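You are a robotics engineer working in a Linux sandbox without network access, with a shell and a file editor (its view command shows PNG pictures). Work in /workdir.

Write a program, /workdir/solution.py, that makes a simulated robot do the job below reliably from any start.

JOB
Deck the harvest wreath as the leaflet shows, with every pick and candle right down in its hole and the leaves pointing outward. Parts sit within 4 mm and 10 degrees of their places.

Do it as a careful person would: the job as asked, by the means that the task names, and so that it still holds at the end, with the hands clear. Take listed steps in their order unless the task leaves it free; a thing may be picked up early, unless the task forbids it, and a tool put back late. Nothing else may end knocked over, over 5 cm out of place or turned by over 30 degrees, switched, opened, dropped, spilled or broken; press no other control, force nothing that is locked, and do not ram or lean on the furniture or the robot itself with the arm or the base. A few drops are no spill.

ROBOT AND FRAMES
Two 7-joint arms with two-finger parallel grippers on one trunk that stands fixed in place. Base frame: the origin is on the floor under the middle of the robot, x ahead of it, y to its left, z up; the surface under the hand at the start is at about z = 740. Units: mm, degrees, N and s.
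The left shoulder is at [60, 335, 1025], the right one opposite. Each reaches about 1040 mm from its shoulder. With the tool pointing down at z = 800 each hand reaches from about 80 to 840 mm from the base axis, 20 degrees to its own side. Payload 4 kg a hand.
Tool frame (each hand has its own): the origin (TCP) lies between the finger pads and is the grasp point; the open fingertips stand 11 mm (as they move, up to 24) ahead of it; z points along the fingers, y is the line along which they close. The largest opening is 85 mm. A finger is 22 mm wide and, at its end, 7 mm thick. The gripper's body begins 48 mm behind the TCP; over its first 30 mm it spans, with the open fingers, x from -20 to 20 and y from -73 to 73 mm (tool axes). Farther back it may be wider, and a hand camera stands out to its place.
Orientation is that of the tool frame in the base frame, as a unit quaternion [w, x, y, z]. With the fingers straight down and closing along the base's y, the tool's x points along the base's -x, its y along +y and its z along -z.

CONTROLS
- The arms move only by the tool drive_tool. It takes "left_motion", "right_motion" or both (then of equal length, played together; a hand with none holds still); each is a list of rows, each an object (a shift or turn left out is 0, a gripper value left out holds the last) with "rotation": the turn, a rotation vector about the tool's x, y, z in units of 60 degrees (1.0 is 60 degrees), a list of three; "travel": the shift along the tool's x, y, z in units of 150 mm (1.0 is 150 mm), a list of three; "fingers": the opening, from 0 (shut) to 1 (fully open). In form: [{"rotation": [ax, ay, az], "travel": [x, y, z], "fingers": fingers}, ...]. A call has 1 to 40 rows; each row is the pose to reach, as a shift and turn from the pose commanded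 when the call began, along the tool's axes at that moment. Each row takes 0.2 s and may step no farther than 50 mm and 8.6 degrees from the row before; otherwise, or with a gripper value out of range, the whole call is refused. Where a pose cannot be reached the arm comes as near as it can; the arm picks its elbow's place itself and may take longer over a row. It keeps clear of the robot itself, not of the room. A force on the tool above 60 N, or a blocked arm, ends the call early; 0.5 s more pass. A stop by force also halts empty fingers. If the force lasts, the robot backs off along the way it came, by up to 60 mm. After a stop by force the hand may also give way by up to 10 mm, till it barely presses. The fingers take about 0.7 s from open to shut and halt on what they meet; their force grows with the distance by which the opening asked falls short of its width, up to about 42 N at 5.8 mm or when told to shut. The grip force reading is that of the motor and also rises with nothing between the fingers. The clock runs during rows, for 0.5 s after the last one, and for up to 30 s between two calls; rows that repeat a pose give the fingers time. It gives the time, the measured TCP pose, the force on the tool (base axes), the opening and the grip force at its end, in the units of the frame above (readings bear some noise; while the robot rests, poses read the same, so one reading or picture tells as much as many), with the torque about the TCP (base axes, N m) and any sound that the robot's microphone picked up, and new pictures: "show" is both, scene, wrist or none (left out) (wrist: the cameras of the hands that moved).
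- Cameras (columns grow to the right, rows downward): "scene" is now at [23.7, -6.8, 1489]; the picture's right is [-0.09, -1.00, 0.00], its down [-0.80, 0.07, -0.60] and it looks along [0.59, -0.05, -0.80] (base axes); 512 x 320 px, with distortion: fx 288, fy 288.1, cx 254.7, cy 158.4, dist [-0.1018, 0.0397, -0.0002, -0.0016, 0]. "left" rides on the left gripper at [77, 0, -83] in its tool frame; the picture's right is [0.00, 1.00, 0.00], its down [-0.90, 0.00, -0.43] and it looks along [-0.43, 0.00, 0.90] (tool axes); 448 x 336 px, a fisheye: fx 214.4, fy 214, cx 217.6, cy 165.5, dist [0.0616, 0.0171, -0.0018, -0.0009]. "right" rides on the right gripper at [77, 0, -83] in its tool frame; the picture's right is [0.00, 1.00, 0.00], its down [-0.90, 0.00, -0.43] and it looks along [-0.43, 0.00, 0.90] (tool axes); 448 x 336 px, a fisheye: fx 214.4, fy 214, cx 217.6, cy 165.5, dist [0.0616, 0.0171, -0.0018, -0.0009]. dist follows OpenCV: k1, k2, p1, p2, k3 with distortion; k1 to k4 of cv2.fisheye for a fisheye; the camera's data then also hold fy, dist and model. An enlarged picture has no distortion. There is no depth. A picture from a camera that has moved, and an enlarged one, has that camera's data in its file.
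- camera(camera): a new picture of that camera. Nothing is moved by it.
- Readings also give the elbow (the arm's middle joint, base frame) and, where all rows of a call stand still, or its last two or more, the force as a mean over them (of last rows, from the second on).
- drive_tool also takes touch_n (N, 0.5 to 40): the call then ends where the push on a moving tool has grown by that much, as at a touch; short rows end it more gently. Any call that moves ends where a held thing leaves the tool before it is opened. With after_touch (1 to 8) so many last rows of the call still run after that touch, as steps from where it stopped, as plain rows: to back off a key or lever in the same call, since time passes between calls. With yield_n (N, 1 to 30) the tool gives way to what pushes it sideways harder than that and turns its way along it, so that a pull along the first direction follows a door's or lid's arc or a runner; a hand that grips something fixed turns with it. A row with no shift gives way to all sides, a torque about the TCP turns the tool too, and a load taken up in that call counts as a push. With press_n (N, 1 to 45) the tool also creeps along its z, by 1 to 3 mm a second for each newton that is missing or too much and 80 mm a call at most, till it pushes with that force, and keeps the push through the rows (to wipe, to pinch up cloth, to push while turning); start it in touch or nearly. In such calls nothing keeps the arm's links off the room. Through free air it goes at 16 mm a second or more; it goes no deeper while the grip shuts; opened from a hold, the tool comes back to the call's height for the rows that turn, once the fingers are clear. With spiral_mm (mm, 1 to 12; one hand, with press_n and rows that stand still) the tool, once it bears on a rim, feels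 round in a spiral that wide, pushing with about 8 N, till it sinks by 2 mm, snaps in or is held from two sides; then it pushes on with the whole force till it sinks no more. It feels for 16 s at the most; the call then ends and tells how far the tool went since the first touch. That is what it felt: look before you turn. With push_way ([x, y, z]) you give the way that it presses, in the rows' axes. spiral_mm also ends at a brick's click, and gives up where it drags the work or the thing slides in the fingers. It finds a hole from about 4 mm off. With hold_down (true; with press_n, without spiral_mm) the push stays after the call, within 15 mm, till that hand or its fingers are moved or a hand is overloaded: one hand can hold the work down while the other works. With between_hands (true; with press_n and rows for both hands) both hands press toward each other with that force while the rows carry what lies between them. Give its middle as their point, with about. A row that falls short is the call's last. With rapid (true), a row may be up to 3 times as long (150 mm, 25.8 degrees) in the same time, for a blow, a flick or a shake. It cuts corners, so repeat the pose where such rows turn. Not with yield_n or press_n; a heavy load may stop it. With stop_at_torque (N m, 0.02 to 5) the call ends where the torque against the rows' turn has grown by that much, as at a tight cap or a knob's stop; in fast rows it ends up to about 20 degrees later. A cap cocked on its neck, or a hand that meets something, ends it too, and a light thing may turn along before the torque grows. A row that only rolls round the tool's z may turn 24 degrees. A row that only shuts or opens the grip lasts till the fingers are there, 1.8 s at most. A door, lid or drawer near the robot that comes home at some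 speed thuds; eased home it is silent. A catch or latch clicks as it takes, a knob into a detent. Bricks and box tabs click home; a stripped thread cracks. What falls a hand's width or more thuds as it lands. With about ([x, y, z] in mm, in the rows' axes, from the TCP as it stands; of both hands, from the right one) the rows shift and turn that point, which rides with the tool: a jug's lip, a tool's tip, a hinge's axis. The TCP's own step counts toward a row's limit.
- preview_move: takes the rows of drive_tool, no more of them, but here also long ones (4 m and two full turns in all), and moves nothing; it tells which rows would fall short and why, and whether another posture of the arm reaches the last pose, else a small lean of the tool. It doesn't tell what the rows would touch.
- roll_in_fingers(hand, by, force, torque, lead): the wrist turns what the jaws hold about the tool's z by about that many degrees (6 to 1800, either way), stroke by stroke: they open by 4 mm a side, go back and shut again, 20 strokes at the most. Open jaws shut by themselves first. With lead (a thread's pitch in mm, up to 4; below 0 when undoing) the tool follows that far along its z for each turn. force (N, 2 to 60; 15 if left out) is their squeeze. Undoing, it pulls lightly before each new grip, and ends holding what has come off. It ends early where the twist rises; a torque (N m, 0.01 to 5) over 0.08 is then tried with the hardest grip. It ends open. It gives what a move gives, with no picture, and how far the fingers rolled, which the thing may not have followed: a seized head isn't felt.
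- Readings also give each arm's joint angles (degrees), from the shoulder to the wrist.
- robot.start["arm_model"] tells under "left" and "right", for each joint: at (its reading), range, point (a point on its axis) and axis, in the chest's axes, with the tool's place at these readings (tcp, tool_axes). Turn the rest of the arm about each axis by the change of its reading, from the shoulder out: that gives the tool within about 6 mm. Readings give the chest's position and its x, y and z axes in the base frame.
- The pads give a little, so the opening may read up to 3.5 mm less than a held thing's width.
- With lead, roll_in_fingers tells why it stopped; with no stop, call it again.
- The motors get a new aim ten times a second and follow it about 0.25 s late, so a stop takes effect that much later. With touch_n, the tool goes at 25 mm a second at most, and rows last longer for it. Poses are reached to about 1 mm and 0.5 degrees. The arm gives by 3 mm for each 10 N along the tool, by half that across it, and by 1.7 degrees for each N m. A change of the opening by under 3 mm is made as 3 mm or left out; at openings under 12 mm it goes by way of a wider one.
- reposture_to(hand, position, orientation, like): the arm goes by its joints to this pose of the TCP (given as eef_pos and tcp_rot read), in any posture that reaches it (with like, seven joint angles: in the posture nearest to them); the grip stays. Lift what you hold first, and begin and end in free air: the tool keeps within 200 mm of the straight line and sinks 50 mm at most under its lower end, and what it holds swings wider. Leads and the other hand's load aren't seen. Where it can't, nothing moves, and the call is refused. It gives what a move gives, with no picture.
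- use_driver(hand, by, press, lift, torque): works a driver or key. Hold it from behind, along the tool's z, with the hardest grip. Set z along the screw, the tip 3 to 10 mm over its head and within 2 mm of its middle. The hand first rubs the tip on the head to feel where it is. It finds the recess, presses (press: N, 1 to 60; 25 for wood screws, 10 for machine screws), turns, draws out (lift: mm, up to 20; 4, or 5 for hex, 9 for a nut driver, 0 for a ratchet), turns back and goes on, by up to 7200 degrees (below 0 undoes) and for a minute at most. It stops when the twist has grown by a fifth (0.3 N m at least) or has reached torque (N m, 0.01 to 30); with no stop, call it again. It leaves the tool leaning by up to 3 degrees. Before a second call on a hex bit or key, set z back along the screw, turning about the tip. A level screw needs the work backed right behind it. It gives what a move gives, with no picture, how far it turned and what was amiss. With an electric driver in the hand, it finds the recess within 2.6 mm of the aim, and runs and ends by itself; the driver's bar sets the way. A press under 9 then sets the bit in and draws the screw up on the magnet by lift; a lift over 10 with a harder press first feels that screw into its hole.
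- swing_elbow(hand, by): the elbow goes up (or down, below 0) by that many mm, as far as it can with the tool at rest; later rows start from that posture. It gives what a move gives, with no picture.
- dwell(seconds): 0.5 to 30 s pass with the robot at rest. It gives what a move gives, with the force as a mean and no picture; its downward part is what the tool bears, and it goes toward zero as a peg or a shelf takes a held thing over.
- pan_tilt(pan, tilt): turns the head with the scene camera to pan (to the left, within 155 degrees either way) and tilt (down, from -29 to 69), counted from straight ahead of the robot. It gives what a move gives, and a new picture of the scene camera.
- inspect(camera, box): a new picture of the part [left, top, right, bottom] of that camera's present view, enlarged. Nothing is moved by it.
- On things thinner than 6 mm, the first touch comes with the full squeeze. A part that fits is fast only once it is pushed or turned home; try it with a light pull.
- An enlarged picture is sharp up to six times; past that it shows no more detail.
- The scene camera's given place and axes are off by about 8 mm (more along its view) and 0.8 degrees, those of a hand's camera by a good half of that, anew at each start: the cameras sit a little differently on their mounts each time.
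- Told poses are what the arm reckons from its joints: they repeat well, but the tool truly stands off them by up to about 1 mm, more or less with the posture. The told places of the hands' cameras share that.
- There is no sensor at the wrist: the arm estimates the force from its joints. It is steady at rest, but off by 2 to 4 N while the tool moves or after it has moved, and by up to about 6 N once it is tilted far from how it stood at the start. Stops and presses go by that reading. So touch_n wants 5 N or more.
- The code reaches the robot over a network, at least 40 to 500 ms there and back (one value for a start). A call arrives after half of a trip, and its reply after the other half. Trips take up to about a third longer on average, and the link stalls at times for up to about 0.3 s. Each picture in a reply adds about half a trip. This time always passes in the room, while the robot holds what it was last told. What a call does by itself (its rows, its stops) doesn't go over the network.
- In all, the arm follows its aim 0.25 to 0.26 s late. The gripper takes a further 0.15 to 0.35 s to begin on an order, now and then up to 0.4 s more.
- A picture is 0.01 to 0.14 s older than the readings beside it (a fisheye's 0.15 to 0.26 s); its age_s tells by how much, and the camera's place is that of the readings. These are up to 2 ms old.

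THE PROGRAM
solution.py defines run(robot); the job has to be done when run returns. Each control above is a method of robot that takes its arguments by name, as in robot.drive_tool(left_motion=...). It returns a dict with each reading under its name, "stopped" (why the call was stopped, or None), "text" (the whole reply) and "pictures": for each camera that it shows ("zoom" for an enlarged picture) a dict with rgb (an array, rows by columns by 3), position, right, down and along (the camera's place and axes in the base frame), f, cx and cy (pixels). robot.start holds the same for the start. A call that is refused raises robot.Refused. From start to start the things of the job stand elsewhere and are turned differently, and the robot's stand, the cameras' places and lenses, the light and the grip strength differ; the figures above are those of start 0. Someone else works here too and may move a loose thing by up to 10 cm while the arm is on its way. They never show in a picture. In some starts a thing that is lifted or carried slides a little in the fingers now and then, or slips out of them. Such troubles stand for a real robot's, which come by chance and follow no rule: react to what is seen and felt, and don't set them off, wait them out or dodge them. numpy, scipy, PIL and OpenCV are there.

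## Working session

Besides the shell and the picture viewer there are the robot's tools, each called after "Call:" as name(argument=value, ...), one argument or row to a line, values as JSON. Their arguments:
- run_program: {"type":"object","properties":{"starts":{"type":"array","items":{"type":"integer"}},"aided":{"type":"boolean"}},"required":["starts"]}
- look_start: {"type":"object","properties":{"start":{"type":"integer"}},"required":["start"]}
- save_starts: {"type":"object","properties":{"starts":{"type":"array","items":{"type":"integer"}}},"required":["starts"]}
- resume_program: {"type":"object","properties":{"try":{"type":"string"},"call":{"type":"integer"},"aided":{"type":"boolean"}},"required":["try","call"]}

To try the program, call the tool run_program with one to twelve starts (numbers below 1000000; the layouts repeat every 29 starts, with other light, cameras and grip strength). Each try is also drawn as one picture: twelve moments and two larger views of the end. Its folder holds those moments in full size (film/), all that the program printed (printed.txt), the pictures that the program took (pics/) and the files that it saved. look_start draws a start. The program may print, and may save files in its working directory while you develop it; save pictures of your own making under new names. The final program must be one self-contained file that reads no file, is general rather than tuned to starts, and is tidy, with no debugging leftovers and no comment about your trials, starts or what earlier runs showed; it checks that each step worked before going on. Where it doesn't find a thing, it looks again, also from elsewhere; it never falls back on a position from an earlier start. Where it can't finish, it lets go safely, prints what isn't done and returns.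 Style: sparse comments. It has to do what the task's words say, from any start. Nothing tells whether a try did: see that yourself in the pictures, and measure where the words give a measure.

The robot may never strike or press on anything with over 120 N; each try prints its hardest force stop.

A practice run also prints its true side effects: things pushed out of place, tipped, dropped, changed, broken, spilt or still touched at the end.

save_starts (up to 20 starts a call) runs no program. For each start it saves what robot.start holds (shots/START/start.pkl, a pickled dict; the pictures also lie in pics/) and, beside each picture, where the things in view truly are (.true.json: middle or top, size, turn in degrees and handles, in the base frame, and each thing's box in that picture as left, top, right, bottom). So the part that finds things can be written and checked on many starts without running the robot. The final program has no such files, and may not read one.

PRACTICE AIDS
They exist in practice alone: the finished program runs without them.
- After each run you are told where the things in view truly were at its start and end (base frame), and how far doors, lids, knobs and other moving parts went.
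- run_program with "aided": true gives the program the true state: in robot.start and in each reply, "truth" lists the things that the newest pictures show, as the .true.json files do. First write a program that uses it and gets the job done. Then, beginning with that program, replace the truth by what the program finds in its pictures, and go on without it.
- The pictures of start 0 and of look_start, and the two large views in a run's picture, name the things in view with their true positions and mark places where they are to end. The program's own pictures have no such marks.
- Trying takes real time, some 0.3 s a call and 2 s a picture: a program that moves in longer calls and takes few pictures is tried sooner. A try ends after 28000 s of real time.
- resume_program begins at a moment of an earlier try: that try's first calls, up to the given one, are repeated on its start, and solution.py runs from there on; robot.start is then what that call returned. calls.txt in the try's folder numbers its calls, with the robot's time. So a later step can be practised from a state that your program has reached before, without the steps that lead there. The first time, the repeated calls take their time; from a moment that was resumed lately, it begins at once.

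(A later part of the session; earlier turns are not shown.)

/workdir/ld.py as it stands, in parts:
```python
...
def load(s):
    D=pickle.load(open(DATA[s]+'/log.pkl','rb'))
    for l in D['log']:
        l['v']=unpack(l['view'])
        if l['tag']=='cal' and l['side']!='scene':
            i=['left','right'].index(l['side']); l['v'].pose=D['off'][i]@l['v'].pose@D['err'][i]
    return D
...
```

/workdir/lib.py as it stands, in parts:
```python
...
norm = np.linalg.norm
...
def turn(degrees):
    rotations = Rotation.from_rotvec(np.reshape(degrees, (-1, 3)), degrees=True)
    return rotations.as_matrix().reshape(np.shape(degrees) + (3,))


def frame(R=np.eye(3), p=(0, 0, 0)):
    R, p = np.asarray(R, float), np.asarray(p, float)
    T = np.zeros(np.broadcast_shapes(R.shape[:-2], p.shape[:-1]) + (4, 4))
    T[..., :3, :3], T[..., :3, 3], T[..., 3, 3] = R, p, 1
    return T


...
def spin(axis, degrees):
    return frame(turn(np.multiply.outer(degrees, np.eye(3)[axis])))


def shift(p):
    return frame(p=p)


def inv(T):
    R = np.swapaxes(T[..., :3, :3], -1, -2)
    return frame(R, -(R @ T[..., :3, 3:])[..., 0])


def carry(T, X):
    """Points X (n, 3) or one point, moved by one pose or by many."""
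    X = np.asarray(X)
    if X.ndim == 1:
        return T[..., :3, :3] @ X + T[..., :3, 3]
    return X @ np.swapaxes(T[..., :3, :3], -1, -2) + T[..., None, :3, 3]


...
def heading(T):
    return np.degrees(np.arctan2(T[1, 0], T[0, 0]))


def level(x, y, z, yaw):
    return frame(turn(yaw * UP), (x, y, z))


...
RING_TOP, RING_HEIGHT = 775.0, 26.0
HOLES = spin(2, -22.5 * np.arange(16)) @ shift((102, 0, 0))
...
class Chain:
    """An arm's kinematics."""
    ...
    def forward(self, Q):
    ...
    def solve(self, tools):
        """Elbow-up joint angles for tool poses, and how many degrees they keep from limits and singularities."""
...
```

Call:
run_program(
  starts=[1014,1028,1027,1013],
  aided=true,
)

```text
start 1014: the program ran to its end; ended at 200 s after 103 calls; force stops 0; side effects: none; picture: runs/038_start1014/film.png
truly, at the start (base frame, mm): vine wreath ring middle [605.0, -15.0, 762.0], turned -90.0 degrees; beeswax candle middle [645.0, 260.0, 792.0], turned -90.0 degrees; red leaf pick middle [471.0, 269.0, 758.0], turned -148.0 degrees; orange pumpkin pick middle [425.0, 181.0, 759.0], turned -112.0 degrees; pine cone pick middle [640.0, 175.0, 783.0], turned -90.0 degrees; beeswax candle middle [710.0, 260.0, 792.0], turned -90.0 degrees; yellow leaf pick middle [570.0, 278.0, 779.0], turned 0.0 degrees; white pumpkin pick middle [566.0, 193.0, 777.0], turned -87.0 degrees; pine cone pick middle [757.0, 184.0, 761.0], turned 81.0 degrees; beeswax candle middle [645.0, -290.0, 792.0], turned -90.0 degrees; red leaf pick middle [548.0, -386.0, 745.0], turned -57.0 degrees; orange pumpkin pick middle [441.0, -225.0, 766.0], turned 23.0 degrees; pine cone pick middle [640.0, -205.0, 783.0], turned -90.0 degrees; beeswax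 candle middle [710.0, -290.0, 792.0], turned -90.0 degrees; yellow leaf pick middle [570.0, -308.0, 779.0], turned -180.0 degrees; white pumpkin pick middle [570.0, -205.0, 777.0], turned -90.0 degrees
truly, at the end (base frame, mm): vine wreath ring middle [605.0, -15.0, 762.0], turned -90.0 degrees; beeswax candle middle [645.0, 260.0, 792.0], turned -90.0 degrees; red leaf pick middle [471.0, 269.0, 758.0], turned -148.0 degrees; orange pumpkin pick middle [425.0, 181.0, 759.0], turned -112.0 degrees; pine cone pick middle [640.0, 175.0, 783.0], turned -90.0 degrees; beeswax candle middle [710.0, 260.0, 792.0], turned -90.0 degrees; yellow leaf pick middle [570.0, 278.0, 779.0], turned 0.0 degrees; white pumpkin pick middle [566.0, 193.0, 777.0], turned -87.0 degrees; pine cone pick middle [757.0, 184.0, 761.0], turned 81.0 degrees; beeswax candle middle [645.0, -290.0, 792.0], turned -90.0 degrees; red leaf pick middle [548.0, -386.0, 745.0], turned -57.0 degrees; orange pumpkin pick middle [441.0, -225.0, 766.0], turned 23.0 degrees; pine cone pick middle [640.0, -205.0, 783.0], turned -90.0 degrees; beeswax candle middle [710.0, -290.0, 792.0], turned -90.0 degrees; yellow leaf pick middle [570.0, -308.0, 779.0], turned -180.0 degrees; white pumpkin pick middle [570.0, -205.0, 777.0], turned -90.0 degrees
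28

start 1028: the program ran to its end; ended at 217 s after 103 calls; force stops 0; side effects: none; picture: runs/038_start1028/film.png
truly, at the start (base frame, mm): vine wreath ring middle [617.0, -128.0, 762.0], turned -90.0 degrees; beeswax candle middle [656.0, 147.0, 792.0], turned -90.0 degrees; red leaf pick middle [436.0, 121.0, 745.0], turned 162.0 degrees; orange pumpkin pick middle [455.0, 38.0, 766.0], turned 3.0 degrees; pine cone pick middle [651.0, 62.0, 783.0], turned -90.0 degrees; beeswax candle middle [721.0, 147.0, 792.0], turned -90.0 degrees; yellow leaf pick middle [593.0, 139.0, 760.0], turned -14.0 degrees; white pumpkin pick middle [581.0, 62.0, 777.0], turned -90.0 degrees; pine cone pick middle [721.0, 62.0, 783.0], turned -90.0 degrees; beeswax candle middle [658.0, -403.0, 792.0], turned -90.0 degrees; red leaf pick middle [513.0, -421.0, 779.0], turned -180.0 degrees; orange pumpkin pick middle [453.0, -377.0, 766.0], turned -69.0 degrees; pine cone pick middle [652.0, -318.0, 783.0], turned -90.0 degrees; beeswax candle middle [723.0, -403.0, 792.0], turned -90.0 degrees; yellow leaf pick middle [572.0, -474.0, 749.0], turned -35.0 degrees; white pumpkin pick middle [573.0, -338.0, 777.0], turned 90.0 degrees
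truly, at the end (base frame, mm): vine wreath ring middle [617.0, -128.0, 762.0], turned -90.0 degrees; beeswax candle middle [656.0, 147.0, 792.0], turned -90.0 degrees; red leaf pick middle [436.0, 121.0, 745.0], turned 162.0 degrees; orange pumpkin pick middle [455.0, 38.0, 766.0], turned 3.0 degrees; pine cone pick middle [651.0, 62.0, 783.0], turned -90.0 degrees; beeswax candle middle [721.0, 147.0, 792.0], turned -90.0 degrees; yellow leaf pick middle [593.0, 139.0, 760.0], turned -14.0 degrees; white pumpkin pick middle [581.0, 62.0, 777.0], turned -90.0 degrees; pine cone pick middle [721.0, 62.0, 783.0], turned -90.0 degrees; beeswax candle middle [658.0, -403.0, 792.0], turned -90.0 degrees; red leaf pick middle [513.0, -421.0, 779.0], turned -180.0 degrees; orange pumpkin pick middle [453.0, -377.0, 766.0], turned -69.0 degrees; pine cone pick middle [652.0, -318.0, 783.0], turned -90.0 degrees; beeswax candle middle [723.0, -403.0, 792.0], turned -90.0 degrees; yellow leaf pick middle [572.0, -474.0, 749.0], turned -35.0 degrees; white pumpkin pick middle [573.0, -338.0, 777.0], turned 90.0 degrees
28

start 1027: the program ran to its end; ended at 222 s after 104 calls; force stops 0; side effects: none; picture: runs/038_start1027/film.png
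truly, at the start (base frame, mm): vine wreath ring middle [605.0, 35.0, 762.0], turned -90.0 degrees; beeswax candle middle [645.0, 310.0, 792.0], turned -90.0 degrees; red leaf pick middle [411.0, 336.0, 745.0], turned 117.0 degrees; orange pumpkin pick middle [460.0, 242.0, 766.0], turned -16.0 degrees; pine cone pick middle [640.0, 225.0, 783.0], turned -90.0 degrees; beeswax candle middle [710.0, 310.0, 792.0], turned -90.0 degrees; yellow leaf pick middle [575.0, 314.0, 763.0], turned 86.0 degrees; white pumpkin pick middle [570.0, 225.0, 777.0], turned -90.0 degrees; pine cone pick middle [710.0, 225.0, 783.0], turned -90.0 degrees; beeswax candle middle [645.0, -240.0, 792.0], turned -90.0 degrees; red leaf pick middle [511.0, -315.0, 747.0], turned -86.0 degrees; orange pumpkin pick middle [430.0, -129.0, 766.0], turned -20.0 degrees; pine cone pick middle [640.0, -155.0, 783.0], turned -90.0 degrees; beeswax candle middle [710.0, -240.0, 792.0], turned -90.0 degrees; yellow leaf pick middle [570.0, -258.0, 779.0], turned 180.0 degrees; white pumpkin pick middle [570.0, -155.0, 777.0], turned -90.0 degrees
truly, at the end (base frame, mm): vine wreath ring middle [605.0, 35.0, 762.0], turned -90.0 degrees; beeswax candle middle [645.0, 310.0, 792.0], turned -90.0 degrees; red leaf pick middle [411.0, 336.0, 745.0], turned 117.0 degrees; orange pumpkin pick middle [460.0, 242.0, 766.0], turned -16.0 degrees; pine cone pick middle [640.0, 225.0, 783.0], turned -90.0 degrees; beeswax candle middle [710.0, 310.0, 792.0], turned -90.0 degrees; yellow leaf pick middle [575.0, 314.0, 763.0], turned 86.0 degrees; white pumpkin pick middle [570.0, 225.0, 777.0], turned -90.0 degrees; pine cone pick middle [710.0, 225.0, 783.0], turned -90.0 degrees; beeswax candle middle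 [645.0, -240.0, 792.0], turned -90.0 degrees; red leaf pick middle [511.0, -315.0, 747.0], turned -86.0 degrees; orange pumpkin pick middle [430.0, -129.0, 766.0], turned -20.0 degrees; pine cone pick middle [640.0, -155.0, 783.0], turned -90.0 degrees; beeswax candle middle [710.0, -240.0, 792.0], turned -90.0 degrees; yellow leaf pick middle [570.0, -258.0, 779.0], turned 180.0 degrees; white pumpkin pick middle [570.0, -155.0, 777.0], turned -90.0 degrees
28

start 1013: the program ran to its end; ended at 207 s after 102 calls; force stops 0; side effects: none; picture: runs/038_start1013/film.png
truly, at the start (base frame, mm): vine wreath ring middle [620.0, -2.0, 762.0], turned 178.0 degrees; beeswax candle middle [645.0, 260.0, 792.0], turned -90.0 degrees; red leaf pick middle [411.0, 296.0, 745.0], turned 87.0 degrees; orange pumpkin pick middle [449.0, 172.0, 766.0], turned 105.0 degrees; pine cone pick middle [640.0, 175.0, 783.0], turned -90.0 degrees; beeswax candle middle [710.0, 260.0, 792.0], turned -90.0 degrees; yellow leaf pick middle [559.0, 266.0, 763.0], turned 172.0 degrees; white pumpkin pick middle [570.0, 175.0, 777.0], turned -90.0 degrees; pine cone pick middle [710.0, 175.0, 783.0], turned -90.0 degrees; beeswax candle middle [645.0, -290.0, 792.0], turned -90.0 degrees; red leaf pick middle [435.0, -336.0, 745.0], turned -161.0 degrees; orange pumpkin pick middle [473.0, -207.0, 775.0], turned -74.0 degrees; pine cone pick middle [665.0, -157.0, 765.0], turned -16.0 degrees; beeswax candle middle [710.0, -290.0, 792.0], turned -90.0 degrees; yellow leaf pick middle [537.0, -302.0, 763.0], turned 19.0 degrees; white pumpkin pick middle [570.0, -205.0, 777.0], turned -90.0 degrees
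truly, at the end (base frame, mm): vine wreath ring middle [620.0, -2.0, 762.0], turned 178.0 degrees; beeswax candle middle [645.0, 260.0, 792.0], turned -90.0 degrees; red leaf pick middle [411.0, 296.0, 745.0], turned 87.0 degrees; orange pumpkin pick middle [449.0, 172.0, 766.0], turned 105.0 degrees; pine cone pick middle [640.0, 175.0, 783.0], turned -90.0 degrees; beeswax candle middle [710.0, 260.0, 792.0], turned -90.0 degrees; yellow leaf pick middle [559.0, 266.0, 763.0], turned 172.0 degrees; white pumpkin pick middle [570.0, 175.0, 777.0], turned -90.0 degrees; pine cone pick middle [710.0, 175.0, 783.0], turned -90.0 degrees; beeswax candle middle [645.0, -290.0, 792.0], turned -90.0 degrees; red leaf pick middle [435.0, -336.0, 745.0], turned -161.0 degrees; orange pumpkin pick middle [473.0, -207.0, 775.0], turned -74.0 degrees; pine cone pick middle [665.0, -157.0, 765.0], turned -16.0 degrees; beeswax candle middle [710.0, -290.0, 792.0], turned -90.0 degrees; yellow leaf pick middle [537.0, -302.0, 763.0], turned 19.0 degrees; white pumpkin pick middle [570.0, -205.0, 777.0], turned -90.0 degrees
28
```

```bash
cd /workdir && cp final_v6.py solution.py && export OMP_NUM_THREADS=1 && cat > jo.py <<'EOF'
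from lib import *
import pickle,sys,glob
np.set_printoptions(precision=2,suppress=True,linewidth=200)
def model(C,side,S,terms,verbose=False):
    ch=Chain(C['start'],side); Q=np.array([s['q'] for s in S]); F0=ch.forward(Q)[0]
    P=np.array([s['pose'] for s in S])
    def f(x,raw=False):
        ring=level(*x[:4]); err=frame(turn(x[7:10]),x[4:7])
        dq=x[10:17]*('j' in terms); fs=1+x[17]*0.01*('f' in terms)
        corr=ch.forward(Q+dq)[0]@inv(F0)
        out=[];per=[]
        for s,c,p in zip(S,corr,P):
            seen=carry(inv(c@p@err),(ring@HOLES[s['holes']])[:,:3,3]); miss=seen[:,:2]-(s['uv']-s['centre'])/(s['f']*fs)*seen[:,2:]
            out+=[3*(miss-miss.mean(0)).ravel(),4*miss.mean(0)]; per.append(np.r_[miss.mean(0),(miss-miss.mean(0)).std()])
        if raw: return np.array(per),corr
        return np.hstack(out+[0.6*(x[2]-RING_TOP),0.12*x[4:7],1.2*x[7:10],3*x[10:17],x[17]])
    x=least_squares(f,np.r_[C['ring'][:3,3],heading(C['ring']),np.zeros(14)],loss='soft_l1').x
    per,corr=f(x,True)
    print(' ',side,terms.ljust(3),'ring',x[:3],'err',x[4:7],x[7:10],'dq',x[10:17] if 'j' in terms else '','f',round(x[17],2),'rms',np.sqrt((per[:,:2]**2).mean()).round(2),'max',np.abs(per[:,:2]).max().round(2),'shape',per[:,2].mean().round(2))
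    if verbose:
        for s,p,c in zip(S,per,corr): print('      ',p,s['q'].round(),s['told'][:3,3].round(),carry(c,s['told'][:3,3])-s['told'][:3,3])
if __name__=='__main__':
  for d in sorted(glob.glob('runs/038_*')):
    C=pickle.load(open(d+'/cal.pkl','rb')); print(d)
    for side in('left','right'):
        S=[s for s in C['S'] if s['side']==side]
        for terms in('','f','j','jf'): model(C,side,S,terms,verbose='-v' in sys.argv and terms in('','jf') and side=='right' and '1014' in d)
EOF
python jo.py -v
```

```text
runs/038_start1013
  left     ring [619.17  -1.98 775.82] err [-0.91  4.43 -4.24] [-0.29  0.37  0.29] dq  f 0.0 rms 0.21 max 0.55 shape 0.07
  left f   ring [619.16  -1.98 775.83] err [-0.91  4.41 -4.13] [-0.3   0.37  0.29] dq  f -0.05 rms 0.21 max 0.54 shape 0.07
  left j   ring [619.42  -1.88 775.44] err [-0.96  4.38 -4.21] [-0.3   0.38  0.28] dq [-0.    0.05  0.01 -0.02  0.03 -0.01  0.02] f 0.0 rms 0.15 max 0.44 shape 0.07
  left jf  ring [619.44  -1.88 775.45] err [-0.96  4.33 -4.02] [-0.31  0.38  0.28] dq [ 0.    0.05  0.01 -0.02  0.03 -0.02  0.02] f -0.08 rms 0.15 max 0.44 shape 0.07
  right     ring [620.68  -1.51 774.94] err [1.03 5.24 6.81] [-0.21  0.18  0.07] dq  f 0.0 rms 0.22 max 0.54 shape 0.09
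  right f   ring [620.68  -1.51 774.92] err [1.02 5.28 6.63] [-0.2   0.18  0.07] dq  f 0.09 rms 0.22 max 0.54 shape 0.09
  right j   ring [620.76  -1.41 775.51] err [1.03 5.25 6.92] [-0.2   0.17  0.1 ] dq [-0.   -0.07  0.   -0.   -0.03  0.02 -0.01] f 0.0 rms 0.18 max 0.49 shape 0.08
  right jf  ring [620.76  -1.41 775.49] err [1.03 5.27 6.85] [-0.19  0.17  0.1 ] dq [ 0.   -0.06  0.   -0.   -0.03  0.02 -0.01] f 0.03 rms 0.18 max 0.5 shape 0.08
runs/038_start1014
  left     ring [605.09 -14.77 775.73] err [-1.74  4.38  2.44] [-0.36 -0.48  0.27] dq  f 0.0 rms 0.15 max 0.43 shape 0.09
  left f   ring [605.11 -14.77 775.67] err [-1.74  4.45  2.06] [-0.34 -0.48  0.27] dq  f 0.19 rms 0.15 max 0.4 shape 0.09
  left j   ring [604.59 -14.58 775.35] err [-1.85  4.55  2.09] [-0.36 -0.44  0.2 ] dq [ 0.    0.07 -0.01  0.02  0.01  0.01  0.07] f 0.0 rms 0.16 max 0.44 shape 0.08
  left jf  ring [604.6  -14.57 775.24] err [-1.85  4.63  1.65] [-0.34 -0.44  0.2 ] dq [-0.    0.08 -0.01  0.01  0.01  0.02  0.07] f 0.21 rms 0.16 max 0.41 shape 0.08
  right     ring [607.31 -13.97 775.1 ] err [0.97 1.68 0.48] [-0.64 -0.03 -0.39] dq  f 0.0 rms 0.73 max 1.63 shape 0.21
       [-0.1  -0.25  0.2 ] [ -4.  33. -44.  89.  24.  46. 141.] [570. -69. 974.] [0. 0. 0.]
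       [-0.02  0.94  0.3 ] [-11.  52. -23.  62. -21.  75.  54.] [ 632. -150.  934.] [-0. -0.  0.]
       [0.78 0.11 0.19] [ 52.  50.  14.  48.  10.  86. -42.] [556.  46. 969.] [-0. -0.  0.]
       [-0.74  0.23  0.18] [  49.   58.  -34.   61.   66.   94. -152.] [502.  87. 922.] [ 0. -0.  0.]
       [-0.38 -1.27  0.15] [  11.   55.  -52.   45.   37.   90. -135.] [613. -20. 985.] [ 0. -0.  0.]
       [ 0.68 -0.44  0.14] [  2.  23. -41. 118.  68.  24.  -2.] [504. -70. 946.] [0. 0. 0.]
       [-0.23  0.85  0.22] [  6.  60. -57.  36.  34.  96.  83.] [640. -63. 977.] [-0.  0.  0.]
       [0.21 0.22 0.15] [ 32.  57. -42.  40.  52.  99.  60.] [578.  36. 976.] [-0.  0.  0.]
       [1.02 0.21 0.2 ] [ 13.  58. -42.  33.  26.  97.  -6.] [626. -41. 982.] [ 0. -0.  0.]
       [ 1.63 -0.42  0.21] [ -1.  65. -49.  40.  17.  90.  -5.] [630. -75. 913.] [0. 0. 0.]
       [-0.37  0.12  0.41] [  57.   65.   -7.   46.   46.   91. -103.] [532.  81. 867.] [-0. -0.  0.]
       [-0.92 -1.61  0.25] [-27.  49. -45. 104. -20.  22. 113.] [ 581. -126.  871.] [-0. -0. -0.]
       [-0.31  0.22  0.25] [ 12.  45. -14.  67.  -2.  65.  68.] [611. -66. 917.] [0. 0. 0.]
       [ 0.87 -1.02  0.12] [  2.  33. -41. 116.  87.  26. -17.] [535. -66. 895.] [ 0.  0. -0.]
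  right f   ring [607.31 -13.97 775.08] err [0.97 1.72 0.26] [-0.63 -0.03 -0.39] dq  f 0.1 rms 0.73 max 1.63 shape 0.21
  right j   ring [606.32 -15.46 775.34] err [ 1.15  2.16 -1.43] [-0.69 -0.04 -0.35] dq [-0.    0.25 -0.07 -0.11  0.22  0.22  0.04] f 0.0 rms 0.14 max 0.3 shape 0.07
  right jf  ring [606.33 -15.47 775.33] err [ 1.15  2.2  -1.7 ] [-0.68 -0.04 -0.35] dq [ 0.    0.25 -0.07 -0.11  0.22  0.22  0.04] f 0.12 rms 0.14 max 0.3 shape 0.07
       [0.   0.21 0.1 ] [ -4.  33. -44.  89.  24.  46. 141.] [570. -69. 974.] [ 0.1  -0.62 -1.65]
       [ 0.01 -0.21  0.07] [-11.  52. -23.  62. -21.  75.  54.] [ 632. -150.  934.] [-1.   -0.46 -2.04]
       [0.3  0.19 0.06] [ 52.  50.  14.  48.  10.  86. -42.] [556.  46. 969.] [-0.16 -0.88 -1.71]
       [-0.01  0.03  0.03] [  49.   58.  -34.   61.   66.   94. -152.] [502.  87. 922.] [ 0.45 -0.64 -1.18]
       [-0.15 -0.22  0.04] [  11.   55.  -52.   45.   37.   90. -135.] [613. -20. 985.] [ 0.2  -1.24 -2.06]
       [0.03 0.07 0.04] [  2.  23. -41. 118.  68.  24.  -2.] [504. -70. 946.] [ 0.71 -0.19 -1.07]
       [-0.11 -0.1   0.06] [  6.  60. -57.  36.  34.  96.  83.] [640. -63. 977.] [-0.07 -1.33 -2.25]
       [-0.14 -0.05  0.07] [ 32.  57. -42.  40.  52.  99.  60.] [578.  36. 976.] [ 0.25 -1.16 -1.76]
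       [-0.12  0.12  0.09] [ 13.  58. -42.  33.  26.  97.  -6.] [626. -41. 982.] [-0.1  -1.26 -2.17]
       [ 0.22 -0.2   0.13] [ -1.  65. -49.  40.  17.  90.  -5.] [630. -75. 913.] [-0.47 -1.19 -2.22]
       [0.14 0.21 0.1 ] [  57.   65.   -7.   46.   46.   91. -103.] [532.  81. 867.] [ 0.04 -0.91 -1.25]
       [ 0.01 -0.01  0.03] [-27.  49. -45. 104. -20.  22. 113.] [ 581. -126.  871.] [-0.87  0.7  -1.1 ]
       [0.04 0.03 0.05] [ 12.  45. -14.  67.  -2.  65.  68.] [611. -66. 917.] [-0.65 -0.75 -2.17]
       [-0.1  -0.08  0.05] [  2.  33. -41. 116.  87.  26. -17.] [535. -66. 895.] [ 0.83 -0.05 -1.04]
runs/038_start1027
  left     ring [605.45  33.95 774.58] err [-2.87 -5.69  4.71] [0.28 0.1  0.16] dq  f 0.0 rms 0.26 max 0.58 shape 0.11
  left f   ring [605.45  33.95 774.57] err [-2.88 -5.67  4.56] [0.28 0.1  0.16] dq  f 0.06 rms 0.26 max 0.58 shape 0.11
  left j   ring [604.26  34.51 775.32] err [-2.89 -4.89  3.64] [0.31 0.09 0.18] dq [ 0.    0.05 -0.02 -0.   -0.02  0.12  0.02] f 0.0 rms 0.08 max 0.21 shape 0.08
  left jf  ring [604.26  34.51 775.32] err [-2.89 -4.88  3.61] [0.31 0.09 0.18] dq [-0.    0.05 -0.02 -0.   -0.02  0.12  0.02] f 0.01 rms 0.08 max 0.21 shape 0.08
  right     ring [605.79  35.83 775.31] err [ 3.79 -1.77 -5.7 ] [ 0.16  0.01 -0.16] dq  f 0.0 rms 0.16 max 0.37 shape 0.08
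  right f   ring [605.8   35.84 775.26] err [ 3.8  -1.7  -6.06] [ 0.17  0.   -0.16] dq  f 0.16 rms 0.16 max 0.35 shape 0.08
  right j   ring [605.56  35.39 775.33] err [ 3.82 -1.55 -6.01] [ 0.16 -0.01 -0.14] dq [0.   0.02 0.02 0.01 0.02 0.03 0.01] f 0.0 rms 0.13 max 0.37 shape 0.07
  right jf  ring [605.56  35.42 775.29] err [ 3.83 -1.49 -6.36] [ 0.18 -0.01 -0.14] dq [-0.    0.02  0.01  0.01  0.02  0.03  0.01] f 0.15 rms 0.13 max 0.36 shape 0.06
runs/038_start1028
  left     ring [ 616.24 -128.57  775.29] err [1.07 4.86 3.75] [-0.04 -0.1   0.6 ] dq  f 0.0 rms 0.1 max 0.2 shape 0.08
  left f   ring [ 616.23 -128.57  775.27] err [1.06 4.9  3.59] [-0.03 -0.1   0.59] dq  f 0.08 rms 0.1 max 0.2 shape 0.08
  left j   ring [ 616.26 -128.38  775.44] err [0.94 4.94 3.63] [-0.03 -0.06  0.52] dq [-0.   -0.    0.01 -0.01  0.01  0.02  0.07] f 0.0 rms 0.1 max 0.22 shape 0.07
  left jf  ring [ 616.26 -128.38  775.41] err [0.93 4.98 3.45] [-0.02 -0.06  0.52] dq [ 0.    0.    0.01 -0.01  0.01  0.02  0.07] f 0.08 rms 0.1 max 0.23 shape 0.07
  right     ring [ 617.93 -129.27  773.96] err [ 1.68 -3.34 -2.74] [0.11 0.31 0.03] dq  f 0.0 rms 1.12 max 2.77 shape 0.24
  right f   ring [ 617.93 -129.27  773.93] err [ 1.68 -3.32 -2.91] [0.12 0.31 0.03] dq  f 0.08 rms 1.12 max 2.77 shape 0.24
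  right j   ring [ 617.76 -129.38  775.44] err [ 1.75 -3.38 -3.49] [ 0.1   0.28 -0.05] dq [ 0.   -0.08 -0.14  0.11  0.27  0.1   0.  ] f 0.0 rms 0.11 max 0.22 shape 0.07
  right jf  ring [ 617.78 -129.39  775.4 ] err [ 1.75 -3.33 -3.73] [ 0.12  0.28 -0.06] dq [-0.   -0.07 -0.14  0.11  0.27  0.1   0.  ] f 0.11 rms 0.11 max 0.22 shape 0.07
```

```bash
cd /workdir && export OMP_NUM_THREADS=1 && cat > jo2.py <<'EOF'
from lib import *
import pickle,sys,glob,time
np.set_printoptions(precision=2,suppress=True,linewidth=200)
TRUE={'1013':(620,-2),'1014':(605,-15),'1027':(605,35),'1028':(617,-128)}
def res(ch,S,ring,x):
    Q=np.array([s['q'] for s in S]); corr=ch.forward(Q+x[6:])[0]@inv(ch.forward(Q)[0]); err=frame(turn(x[3:6]),x[:3])
    for s,c in zip(S,corr):
        seen=carry(inv(c@s['pose']@err),(ring@HOLES[s['holes']])[:,:3,3]); yield seen[:,:2]-(s['uv']-s['centre'])/s['f']*seen[:,2:]
def fit(C,sets,wq,wm=4,wz=0.6):
    chs={s:Chain(C['start'],s) for s in sets}
    def f(x):
        ring=level(*x[:4]); out=[wz*(x[2]-775.35)]
        for (side,S),y in zip(sets.items(),x[4:].reshape(-1,13)):
            out+=[0.12*y[:3],1.2*y[3:6],wq*y[6:]]
            for miss in res(chs[side],S,ring,y): out+=[3*(miss-miss.mean(0)).ravel(),wm*miss.mean(0)]
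        return np.hstack(out)
    x=least_squares(f,np.r_[C['ring'][:3,3],heading(C['ring']),np.zeros(13*len(sets))],loss='soft_l1').x
    return x,chs
if __name__=='__main__':
  for d in sorted(glob.glob('runs/038_*')):
    C=pickle.load(open(d+'/cal.pkl','rb')); print(d,TRUE[d[-4:]])
    A={side:[s for s in C['S'] if s['side']==side] for side in('left','right')}
    ref,chs=fit(C,A,3,6)
    # test poses: station and pick places
    def corr(x,k,side):
        sg=1 if side=='left' else -1
        T=shift([(390,0,880),(450,sg*250,770),(700,sg*280,790),(600,0,800)])@spin(1,180.); Q=chs[side].solve(T)[0]
        F=chs[side].forward(Q)[0]; return chs[side].forward(Q+x[4+13*k+6:4+13*k+13])[0][:,:3,3]-F[:,:3,3]
    for n,wq,wm in((14,3,6),(14,8,6),(4,1e3,2),(4,5,6),(6,5,6),(8,3,6),(8,5,6),(8,8,6),(9,5,6)):
        t=time.time(); x,_=fit(C,{s:A[s][:n] for s in A},wq,wm); t=time.time()-t
        ring=level(*x[:4]); o=[]
        for k,side in enumerate(A):
            y=x[4+13*k:17+13*k]; m=np.array([r.mean(0) for r in res(chs[side],A[side],ring,y)])
            o+=[side[0],'held',np.abs(m[9:]).max().round(2),'all',np.sqrt((m**2).mean()).round(2),'derr',(y[:3]-ref[4+13*k:7+13*k]),'dtool',norm(corr(x,k,side)-corr(ref,k,side),axis=1)]
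        print('  ',n,wq,x[:3],*o,round(t,1))
    print('   dq',ref[10:17],ref[23:]); print(corr(ref,0,'left').tolist().__repr__()[:0],corr(ref,0,'left').round(1).tolist(),corr(ref,1,'right').round(1).tolist())
EOF
python jo2.py
```

```text
runs/038_start1013 (620, -2)
   14 3 [620.16  -0.62 775.46] l held 0.43 all 0.15 derr [0. 0. 0.] dtool [0. 0. 0. 0.] r held 0.45 all 0.16 derr [0. 0. 0.] dtool [0. 0. 0. 0.] 1.5
   14 8 [620.17  -0.69 775.46] l held 0.44 all 0.15 derr [ 0.03 -0.02  0.04] dtool [0.05 0.05 0.08 0.08] r held 0.44 all 0.16 derr [-0.    0.01 -0.02] dtool [0.05 0.05 0.07 0.07] 1.2
   4 1000.0 [619.8   -1.97 775.35] l held 1.26 all 0.5 derr [-0.4  -0.29  0.32] dtool [1.21 0.96 1.69 1.67] r held 1.3 all 0.67 derr [ 0.1   1.03 -0.22] dtool [0.79 0.61 1.17 1.14] 0.4
   4 5 [620.59  -0.22 775.11] l held 0.6 all 0.24 derr [-0.15 -0.18 -0.28] dtool [0.58 0.48 0.85 0.84] r held 0.83 all 0.28 derr [ 0.22 -0.1   0.4 ] dtool [0.59 0.65 0.44 0.44] 1.0
   6 5 [620.37  -0.55 775.24] l held 0.56 all 0.18 derr [ 0.03 -0.23 -0.1 ] dtool [0.16 0.11 0.24 0.23] r held 0.57 all 0.2 derr [0.18 0.26 0.24] dtool [0.33 0.37 0.27 0.27] 1.1
   8 3 [620.06  -0.78 775.51] l held 0.49 all 0.17 derr [ 0.08 -0.15 -0.18] dtool [0.14 0.17 0.13 0.13] r held 0.39 all 0.17 derr [ 0.16  0.46 -0.04] dtool [0.16 0.18 0.24 0.24] 1.0
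   8 5 [620.07  -0.83 775.51] l held 0.5 all 0.16 derr [ 0.1  -0.16 -0.15] dtool [0.17 0.19 0.18 0.18] r held 0.4 all 0.17 derr [ 0.16  0.47 -0.06] dtool [0.19 0.19 0.28 0.29] 1.2
   8 8 [620.08  -0.92 775.52] l held 0.51 all 0.16 derr [ 0.11 -0.19 -0.11] dtool [0.24 0.24 0.28 0.28] r held 0.41 all 0.17 derr [ 0.16  0.49 -0.08] dtool [0.24 0.23 0.36 0.37] 1.2
   9 5 [620.15  -0.74 775.58] l held 0.49 all 0.16 derr [ 0.1  -0.2  -0.09] dtool [0.14 0.14 0.18 0.18] r held 0.41 all 0.16 derr [ 0.05  0.25 -0.07] dtool [0.13 0.13 0.14 0.15] 1.1
   dq [-0.13  0.04  0.01 -0.02  0.04 -0.02  0.03] [ 0.08 -0.05  0.   -0.01 -0.04  0.02 -0.  ]
 [[1.0, 0.7, -0.3], [0.3, 0.9, -0.3], [0.2, 1.6, -0.4], [0.9, 1.3, -0.4]] [[-0.5, 0.5, 0.4], [0.0, 0.5, 0.4], [0.0, 1.0, 0.6], [-0.5, 0.9, 0.6]]
runs/038_start1014 (605, -15)
   14 3 [605.29 -13.61 775.35] l held 0.37 all 0.15 derr [0. 0. 0.] dtool [0. 0. 0. 0.] r held 0.21 all 0.13 derr [0. 0. 0.] dtool [0. 0. 0. 0.] 1.0
   14 8 [605.32 -13.67 775.38] l held 0.36 all 0.14 derr [ 0.1  -0.02  0.04] dtool [0.05 0.05 0.08 0.08] r held 0.22 all 0.14 derr [-0.04 -0.    0.02] dtool [0.06 0.06 0.08 0.08] 1.0
   4 1000.0 [606.4  -14.55 774.99] l held 1.27 all 0.8 derr [-0.51 -1.18  1.06] dtool [0.94 0.84 1.36 1.32] r held 1.93 all 1.06 derr [-0.86  0.18  2.  ] dtool [1.46 1.65 2.69 2.55] 0.4
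   4 5 [604.78 -14.15 775.66] l held 0.56 all 0.18 derr [ 0.02 -0.2  -0.17] dtool [0.54 0.46 0.82 0.81] r held 1.32 all 0.5 derr [-0.17  0.41  0.45] dtool [1.05 1.15 0.97 0.96] 0.7
   6 5 [605.25 -13.9  775.49] l held 0.52 all 0.16 derr [-0.05 -0.33  0.12] dtool [0.29 0.26 0.47 0.46] r held 0.27 all 0.18 derr [-0.08  0.17  0.14] dtool [0.34 0.29 0.44 0.44] 0.8
   8 3 [605.41 -13.72 775.4 ] l held 0.47 all 0.15 derr [-0.2  -0.18  0.15] dtool [0.16 0.16 0.22 0.22] r held 0.32 all 0.15 derr [-0.15  0.05  0.19] dtool [0.19 0.19 0.28 0.28] 0.7
   8 5 [605.44 -13.73 775.41] l held 0.47 all 0.15 derr [-0.15 -0.2   0.17] dtool [0.19 0.19 0.26 0.26] r held 0.33 all 0.15 derr [-0.19  0.04  0.22] dtool [0.23 0.22 0.34 0.33] 0.8
   8 8 [605.49 -13.77 775.43] l held 0.45 all 0.15 derr [-0.13 -0.22  0.22] dtool [0.24 0.24 0.34 0.33] r held 0.35 all 0.15 derr [-0.19  0.03  0.26] dtool [0.29 0.28 0.44 0.43] 0.8
   9 5 [605.4  -13.67 775.34] l held 0.5 all 0.16 derr [-0.11 -0.12  0.15] dtool [0.1  0.11 0.1  0.1 ] r held 0.37 all 0.15 derr [-0.19  0.05  0.24] dtool [0.17 0.17 0.27 0.26] 0.9
   dq [-0.1   0.07 -0.01  0.01  0.01  0.02  0.09] [ 0.19  0.25 -0.07 -0.11  0.22  0.22  0.05]
 [[0.3, 0.7, -0.5], [-0.3, 0.7, -0.4], [-0.3, 1.1, -0.8], [0.2, 1.1, -0.7]] [[-0.7, 0.5, -1.2], [-0.6, 0.9, -1.2], [-1.1, 1.3, -2.1], [-1.4, 0.7, -2.0]]
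runs/038_start1027 (605, 35)
   14 3 [605.12  36.15 775.33] l held 0.11 all 0.07 derr [0. 0. 0.] dtool [0. 0. 0. 0.] r held 0.38 all 0.13 derr [0. 0. 0.] dtool [0. 0. 0. 0.] 1.2
   14 8 [605.13  36.08 775.34] l held 0.13 all 0.07 derr [ 0.02 -0.03  0.03] dtool [0.06 0.06 0.09 0.08] r held 0.38 all 0.13 derr [-0.03  0.01 -0.02] dtool [0.05 0.05 0.07 0.07] 0.8
   4 1000.0 [605.56  34.89 774.54] l held 0.93 all 0.63 derr [ 0.15 -0.21  1.18] dtool [1.62 1.52 2.05 2.04] r held 1.15 all 0.82 derr [0.29 0.2  1.03] dtool [0.5  0.45 0.77 0.76] 0.4
   4 5 [605.32  35.35 775.15] l held 0.3 all 0.13 derr [ 0.05 -0.32  0.5 ] dtool [0.61 0.57 0.85 0.83] r held 0.42 all 0.16 derr [-0.04  0.07 -0.04] dtool [0.64 0.58 0.86 0.84] 0.9
   6 5 [605.31  35.56 775.23] l held 0.3 all 0.12 derr [ 0.01 -0.3   0.35] dtool [0.44 0.42 0.6  0.58] r held 0.41 all 0.14 derr [-0.    0.1  -0.07] dtool [0.49 0.43 0.69 0.67] 1.0
   8 3 [605.45  36.12 775.24] l held 0.3 all 0.11 derr [-0.05 -0.15  0.26] dtool [0.24 0.27 0.33 0.32] r held 0.39 all 0.14 derr [-0.09 -0.15  0.23] dtool [0.19 0.18 0.27 0.26] 1.2
   8 5 [605.46  36.05 775.25] l held 0.31 all 0.11 derr [-0.04 -0.16  0.28] dtool [0.25 0.28 0.35 0.33] r held 0.4 all 0.14 derr [-0.1  -0.14  0.2 ] dtool [0.22 0.19 0.31 0.3 ] 1.0
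   8 8 [605.46  35.94 775.27] l held 0.34 all 0.12 derr [-0.05 -0.19  0.32] dtool [0.3  0.33 0.42 0.4 ] r held 0.4 all 0.14 derr [-0.11 -0.12  0.17] dtool [0.27 0.24 0.39 0.38] 0.9
   9 5 [605.29  36.15 775.32] l held 0.21 all 0.09 derr [-0.03 -0.1   0.14] dtool [0.13 0.14 0.2  0.2 ] r held 0.44 all 0.13 derr [-0.08 -0.07  0.11] dtool [0.07 0.07 0.1  0.1 ] 1.2
   dq [-0.17  0.05 -0.02 -0.   -0.02  0.12  0.02] [0.08 0.02 0.02 0.   0.02 0.03 0.02]
 [[0.5, 1.5, -0.3], [-0.5, 1.4, -0.3], [-0.7, 1.9, -0.5], [0.2, 2.0, -0.5]] [[-0.4, 0.2, -0.2], [-0.3, 0.3, -0.2], [-0.3, 0.6, -0.3], [-0.5, 0.4, -0.3]]
runs/038_start1028 (617, -128)
   14 3 [ 616.97 -127.5   775.47] l held 0.21 all 0.1 derr [0. 0. 0.] dtool [0. 0. 0. 0.] r held 0.22 all 0.1 derr [0. 0. 0.] dtool [0. 0. 0. 0.] 1.4
   14 8 [ 616.98 -127.6   775.45] l held 0.21 all 0.1 derr [ 0.08 -0.02  0.06] dtool [0.07 0.06 0.09 0.08] r held 0.22 all 0.1 derr [ 0.    0.02 -0.02] dtool [0.09 0.08 0.12 0.12] 1.3
   4 1000.0 [ 617.41 -129.    773.05] l held 1.72 all 0.74 derr [-0.26 -1.12  2.28] dtool [0.86 0.76 1.14 1.13] r held 3.09 all 1.39 derr [-0.01  0.95  2.21] dtool [1.49 1.63 2.3  2.23] 0.4
   4 5 [ 616.93 -127.51  775.26] l held 0.23 all 0.13 derr [0.05 0.16 0.01] dtool [0.23 0.25 0.31 0.3 ] r held 0.37 all 0.15 derr [0.04 0.16 0.04] dtool [0.23 0.21 0.32 0.32] 0.6
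   6 5 [ 617.02 -127.6   775.33] l held 0.23 all 0.11 derr [ 0.01 -0.11  0.05] dtool [0.15 0.17 0.12 0.12] r held 0.34 all 0.13 derr [-0.06  0.02  0.18] dtool [0.12 0.13 0.15 0.14] 1.0
   8 3 [ 617.04 -127.46  775.46] l held 0.22 all 0.1 derr [-0.05 -0.14  0.06] dtool [0.05 0.04 0.08 0.08] r held 0.28 all 0.13 derr [-0.05 -0.02  0.11] dtool [0.08 0.07 0.09 0.1 ] 0.7
   8 5 [ 617.05 -127.55  775.45] l held 0.22 all 0.1 derr [ 0.   -0.16  0.11] dtool [0.05 0.05 0.07 0.07] r held 0.28 all 0.12 derr [-0.06 -0.01  0.09] dtool [0.06 0.05 0.1  0.1 ] 0.7
   8 8 [ 617.06 -127.69  775.43] l held 0.22 all 0.1 derr [ 0.02 -0.2   0.18] dtool [0.12 0.13 0.16 0.16] r held 0.28 all 0.12 derr [-0.06  0.02  0.05] dtool [0.16 0.13 0.24 0.23] 0.7
   9 5 [ 616.99 -127.65  775.47] l held 0.26 all 0.11 derr [-0.02 -0.14  0.13] dtool [0.1  0.09 0.15 0.15] r held 0.26 all 0.11 derr [-0.03  0.06  0.  ] dtool [0.12 0.11 0.18 0.18] 0.9
   dq [-0.09 -0.    0.   -0.01  0.    0.02  0.08] [ 0.2  -0.07 -0.14  0.11  0.27  0.1  -0.  ]
 [[0.6, 0.6, 0.0], [0.2, 0.7, 0.0], [0.1, 1.1, 0.1], [0.6, 1.0, 0.1]] [[-1.3, 0.6, 0.5], [-0.9, 1.3, 0.5], [-0.7, 2.1, 0.6], [-1.5, 1.5, 0.7]]
```

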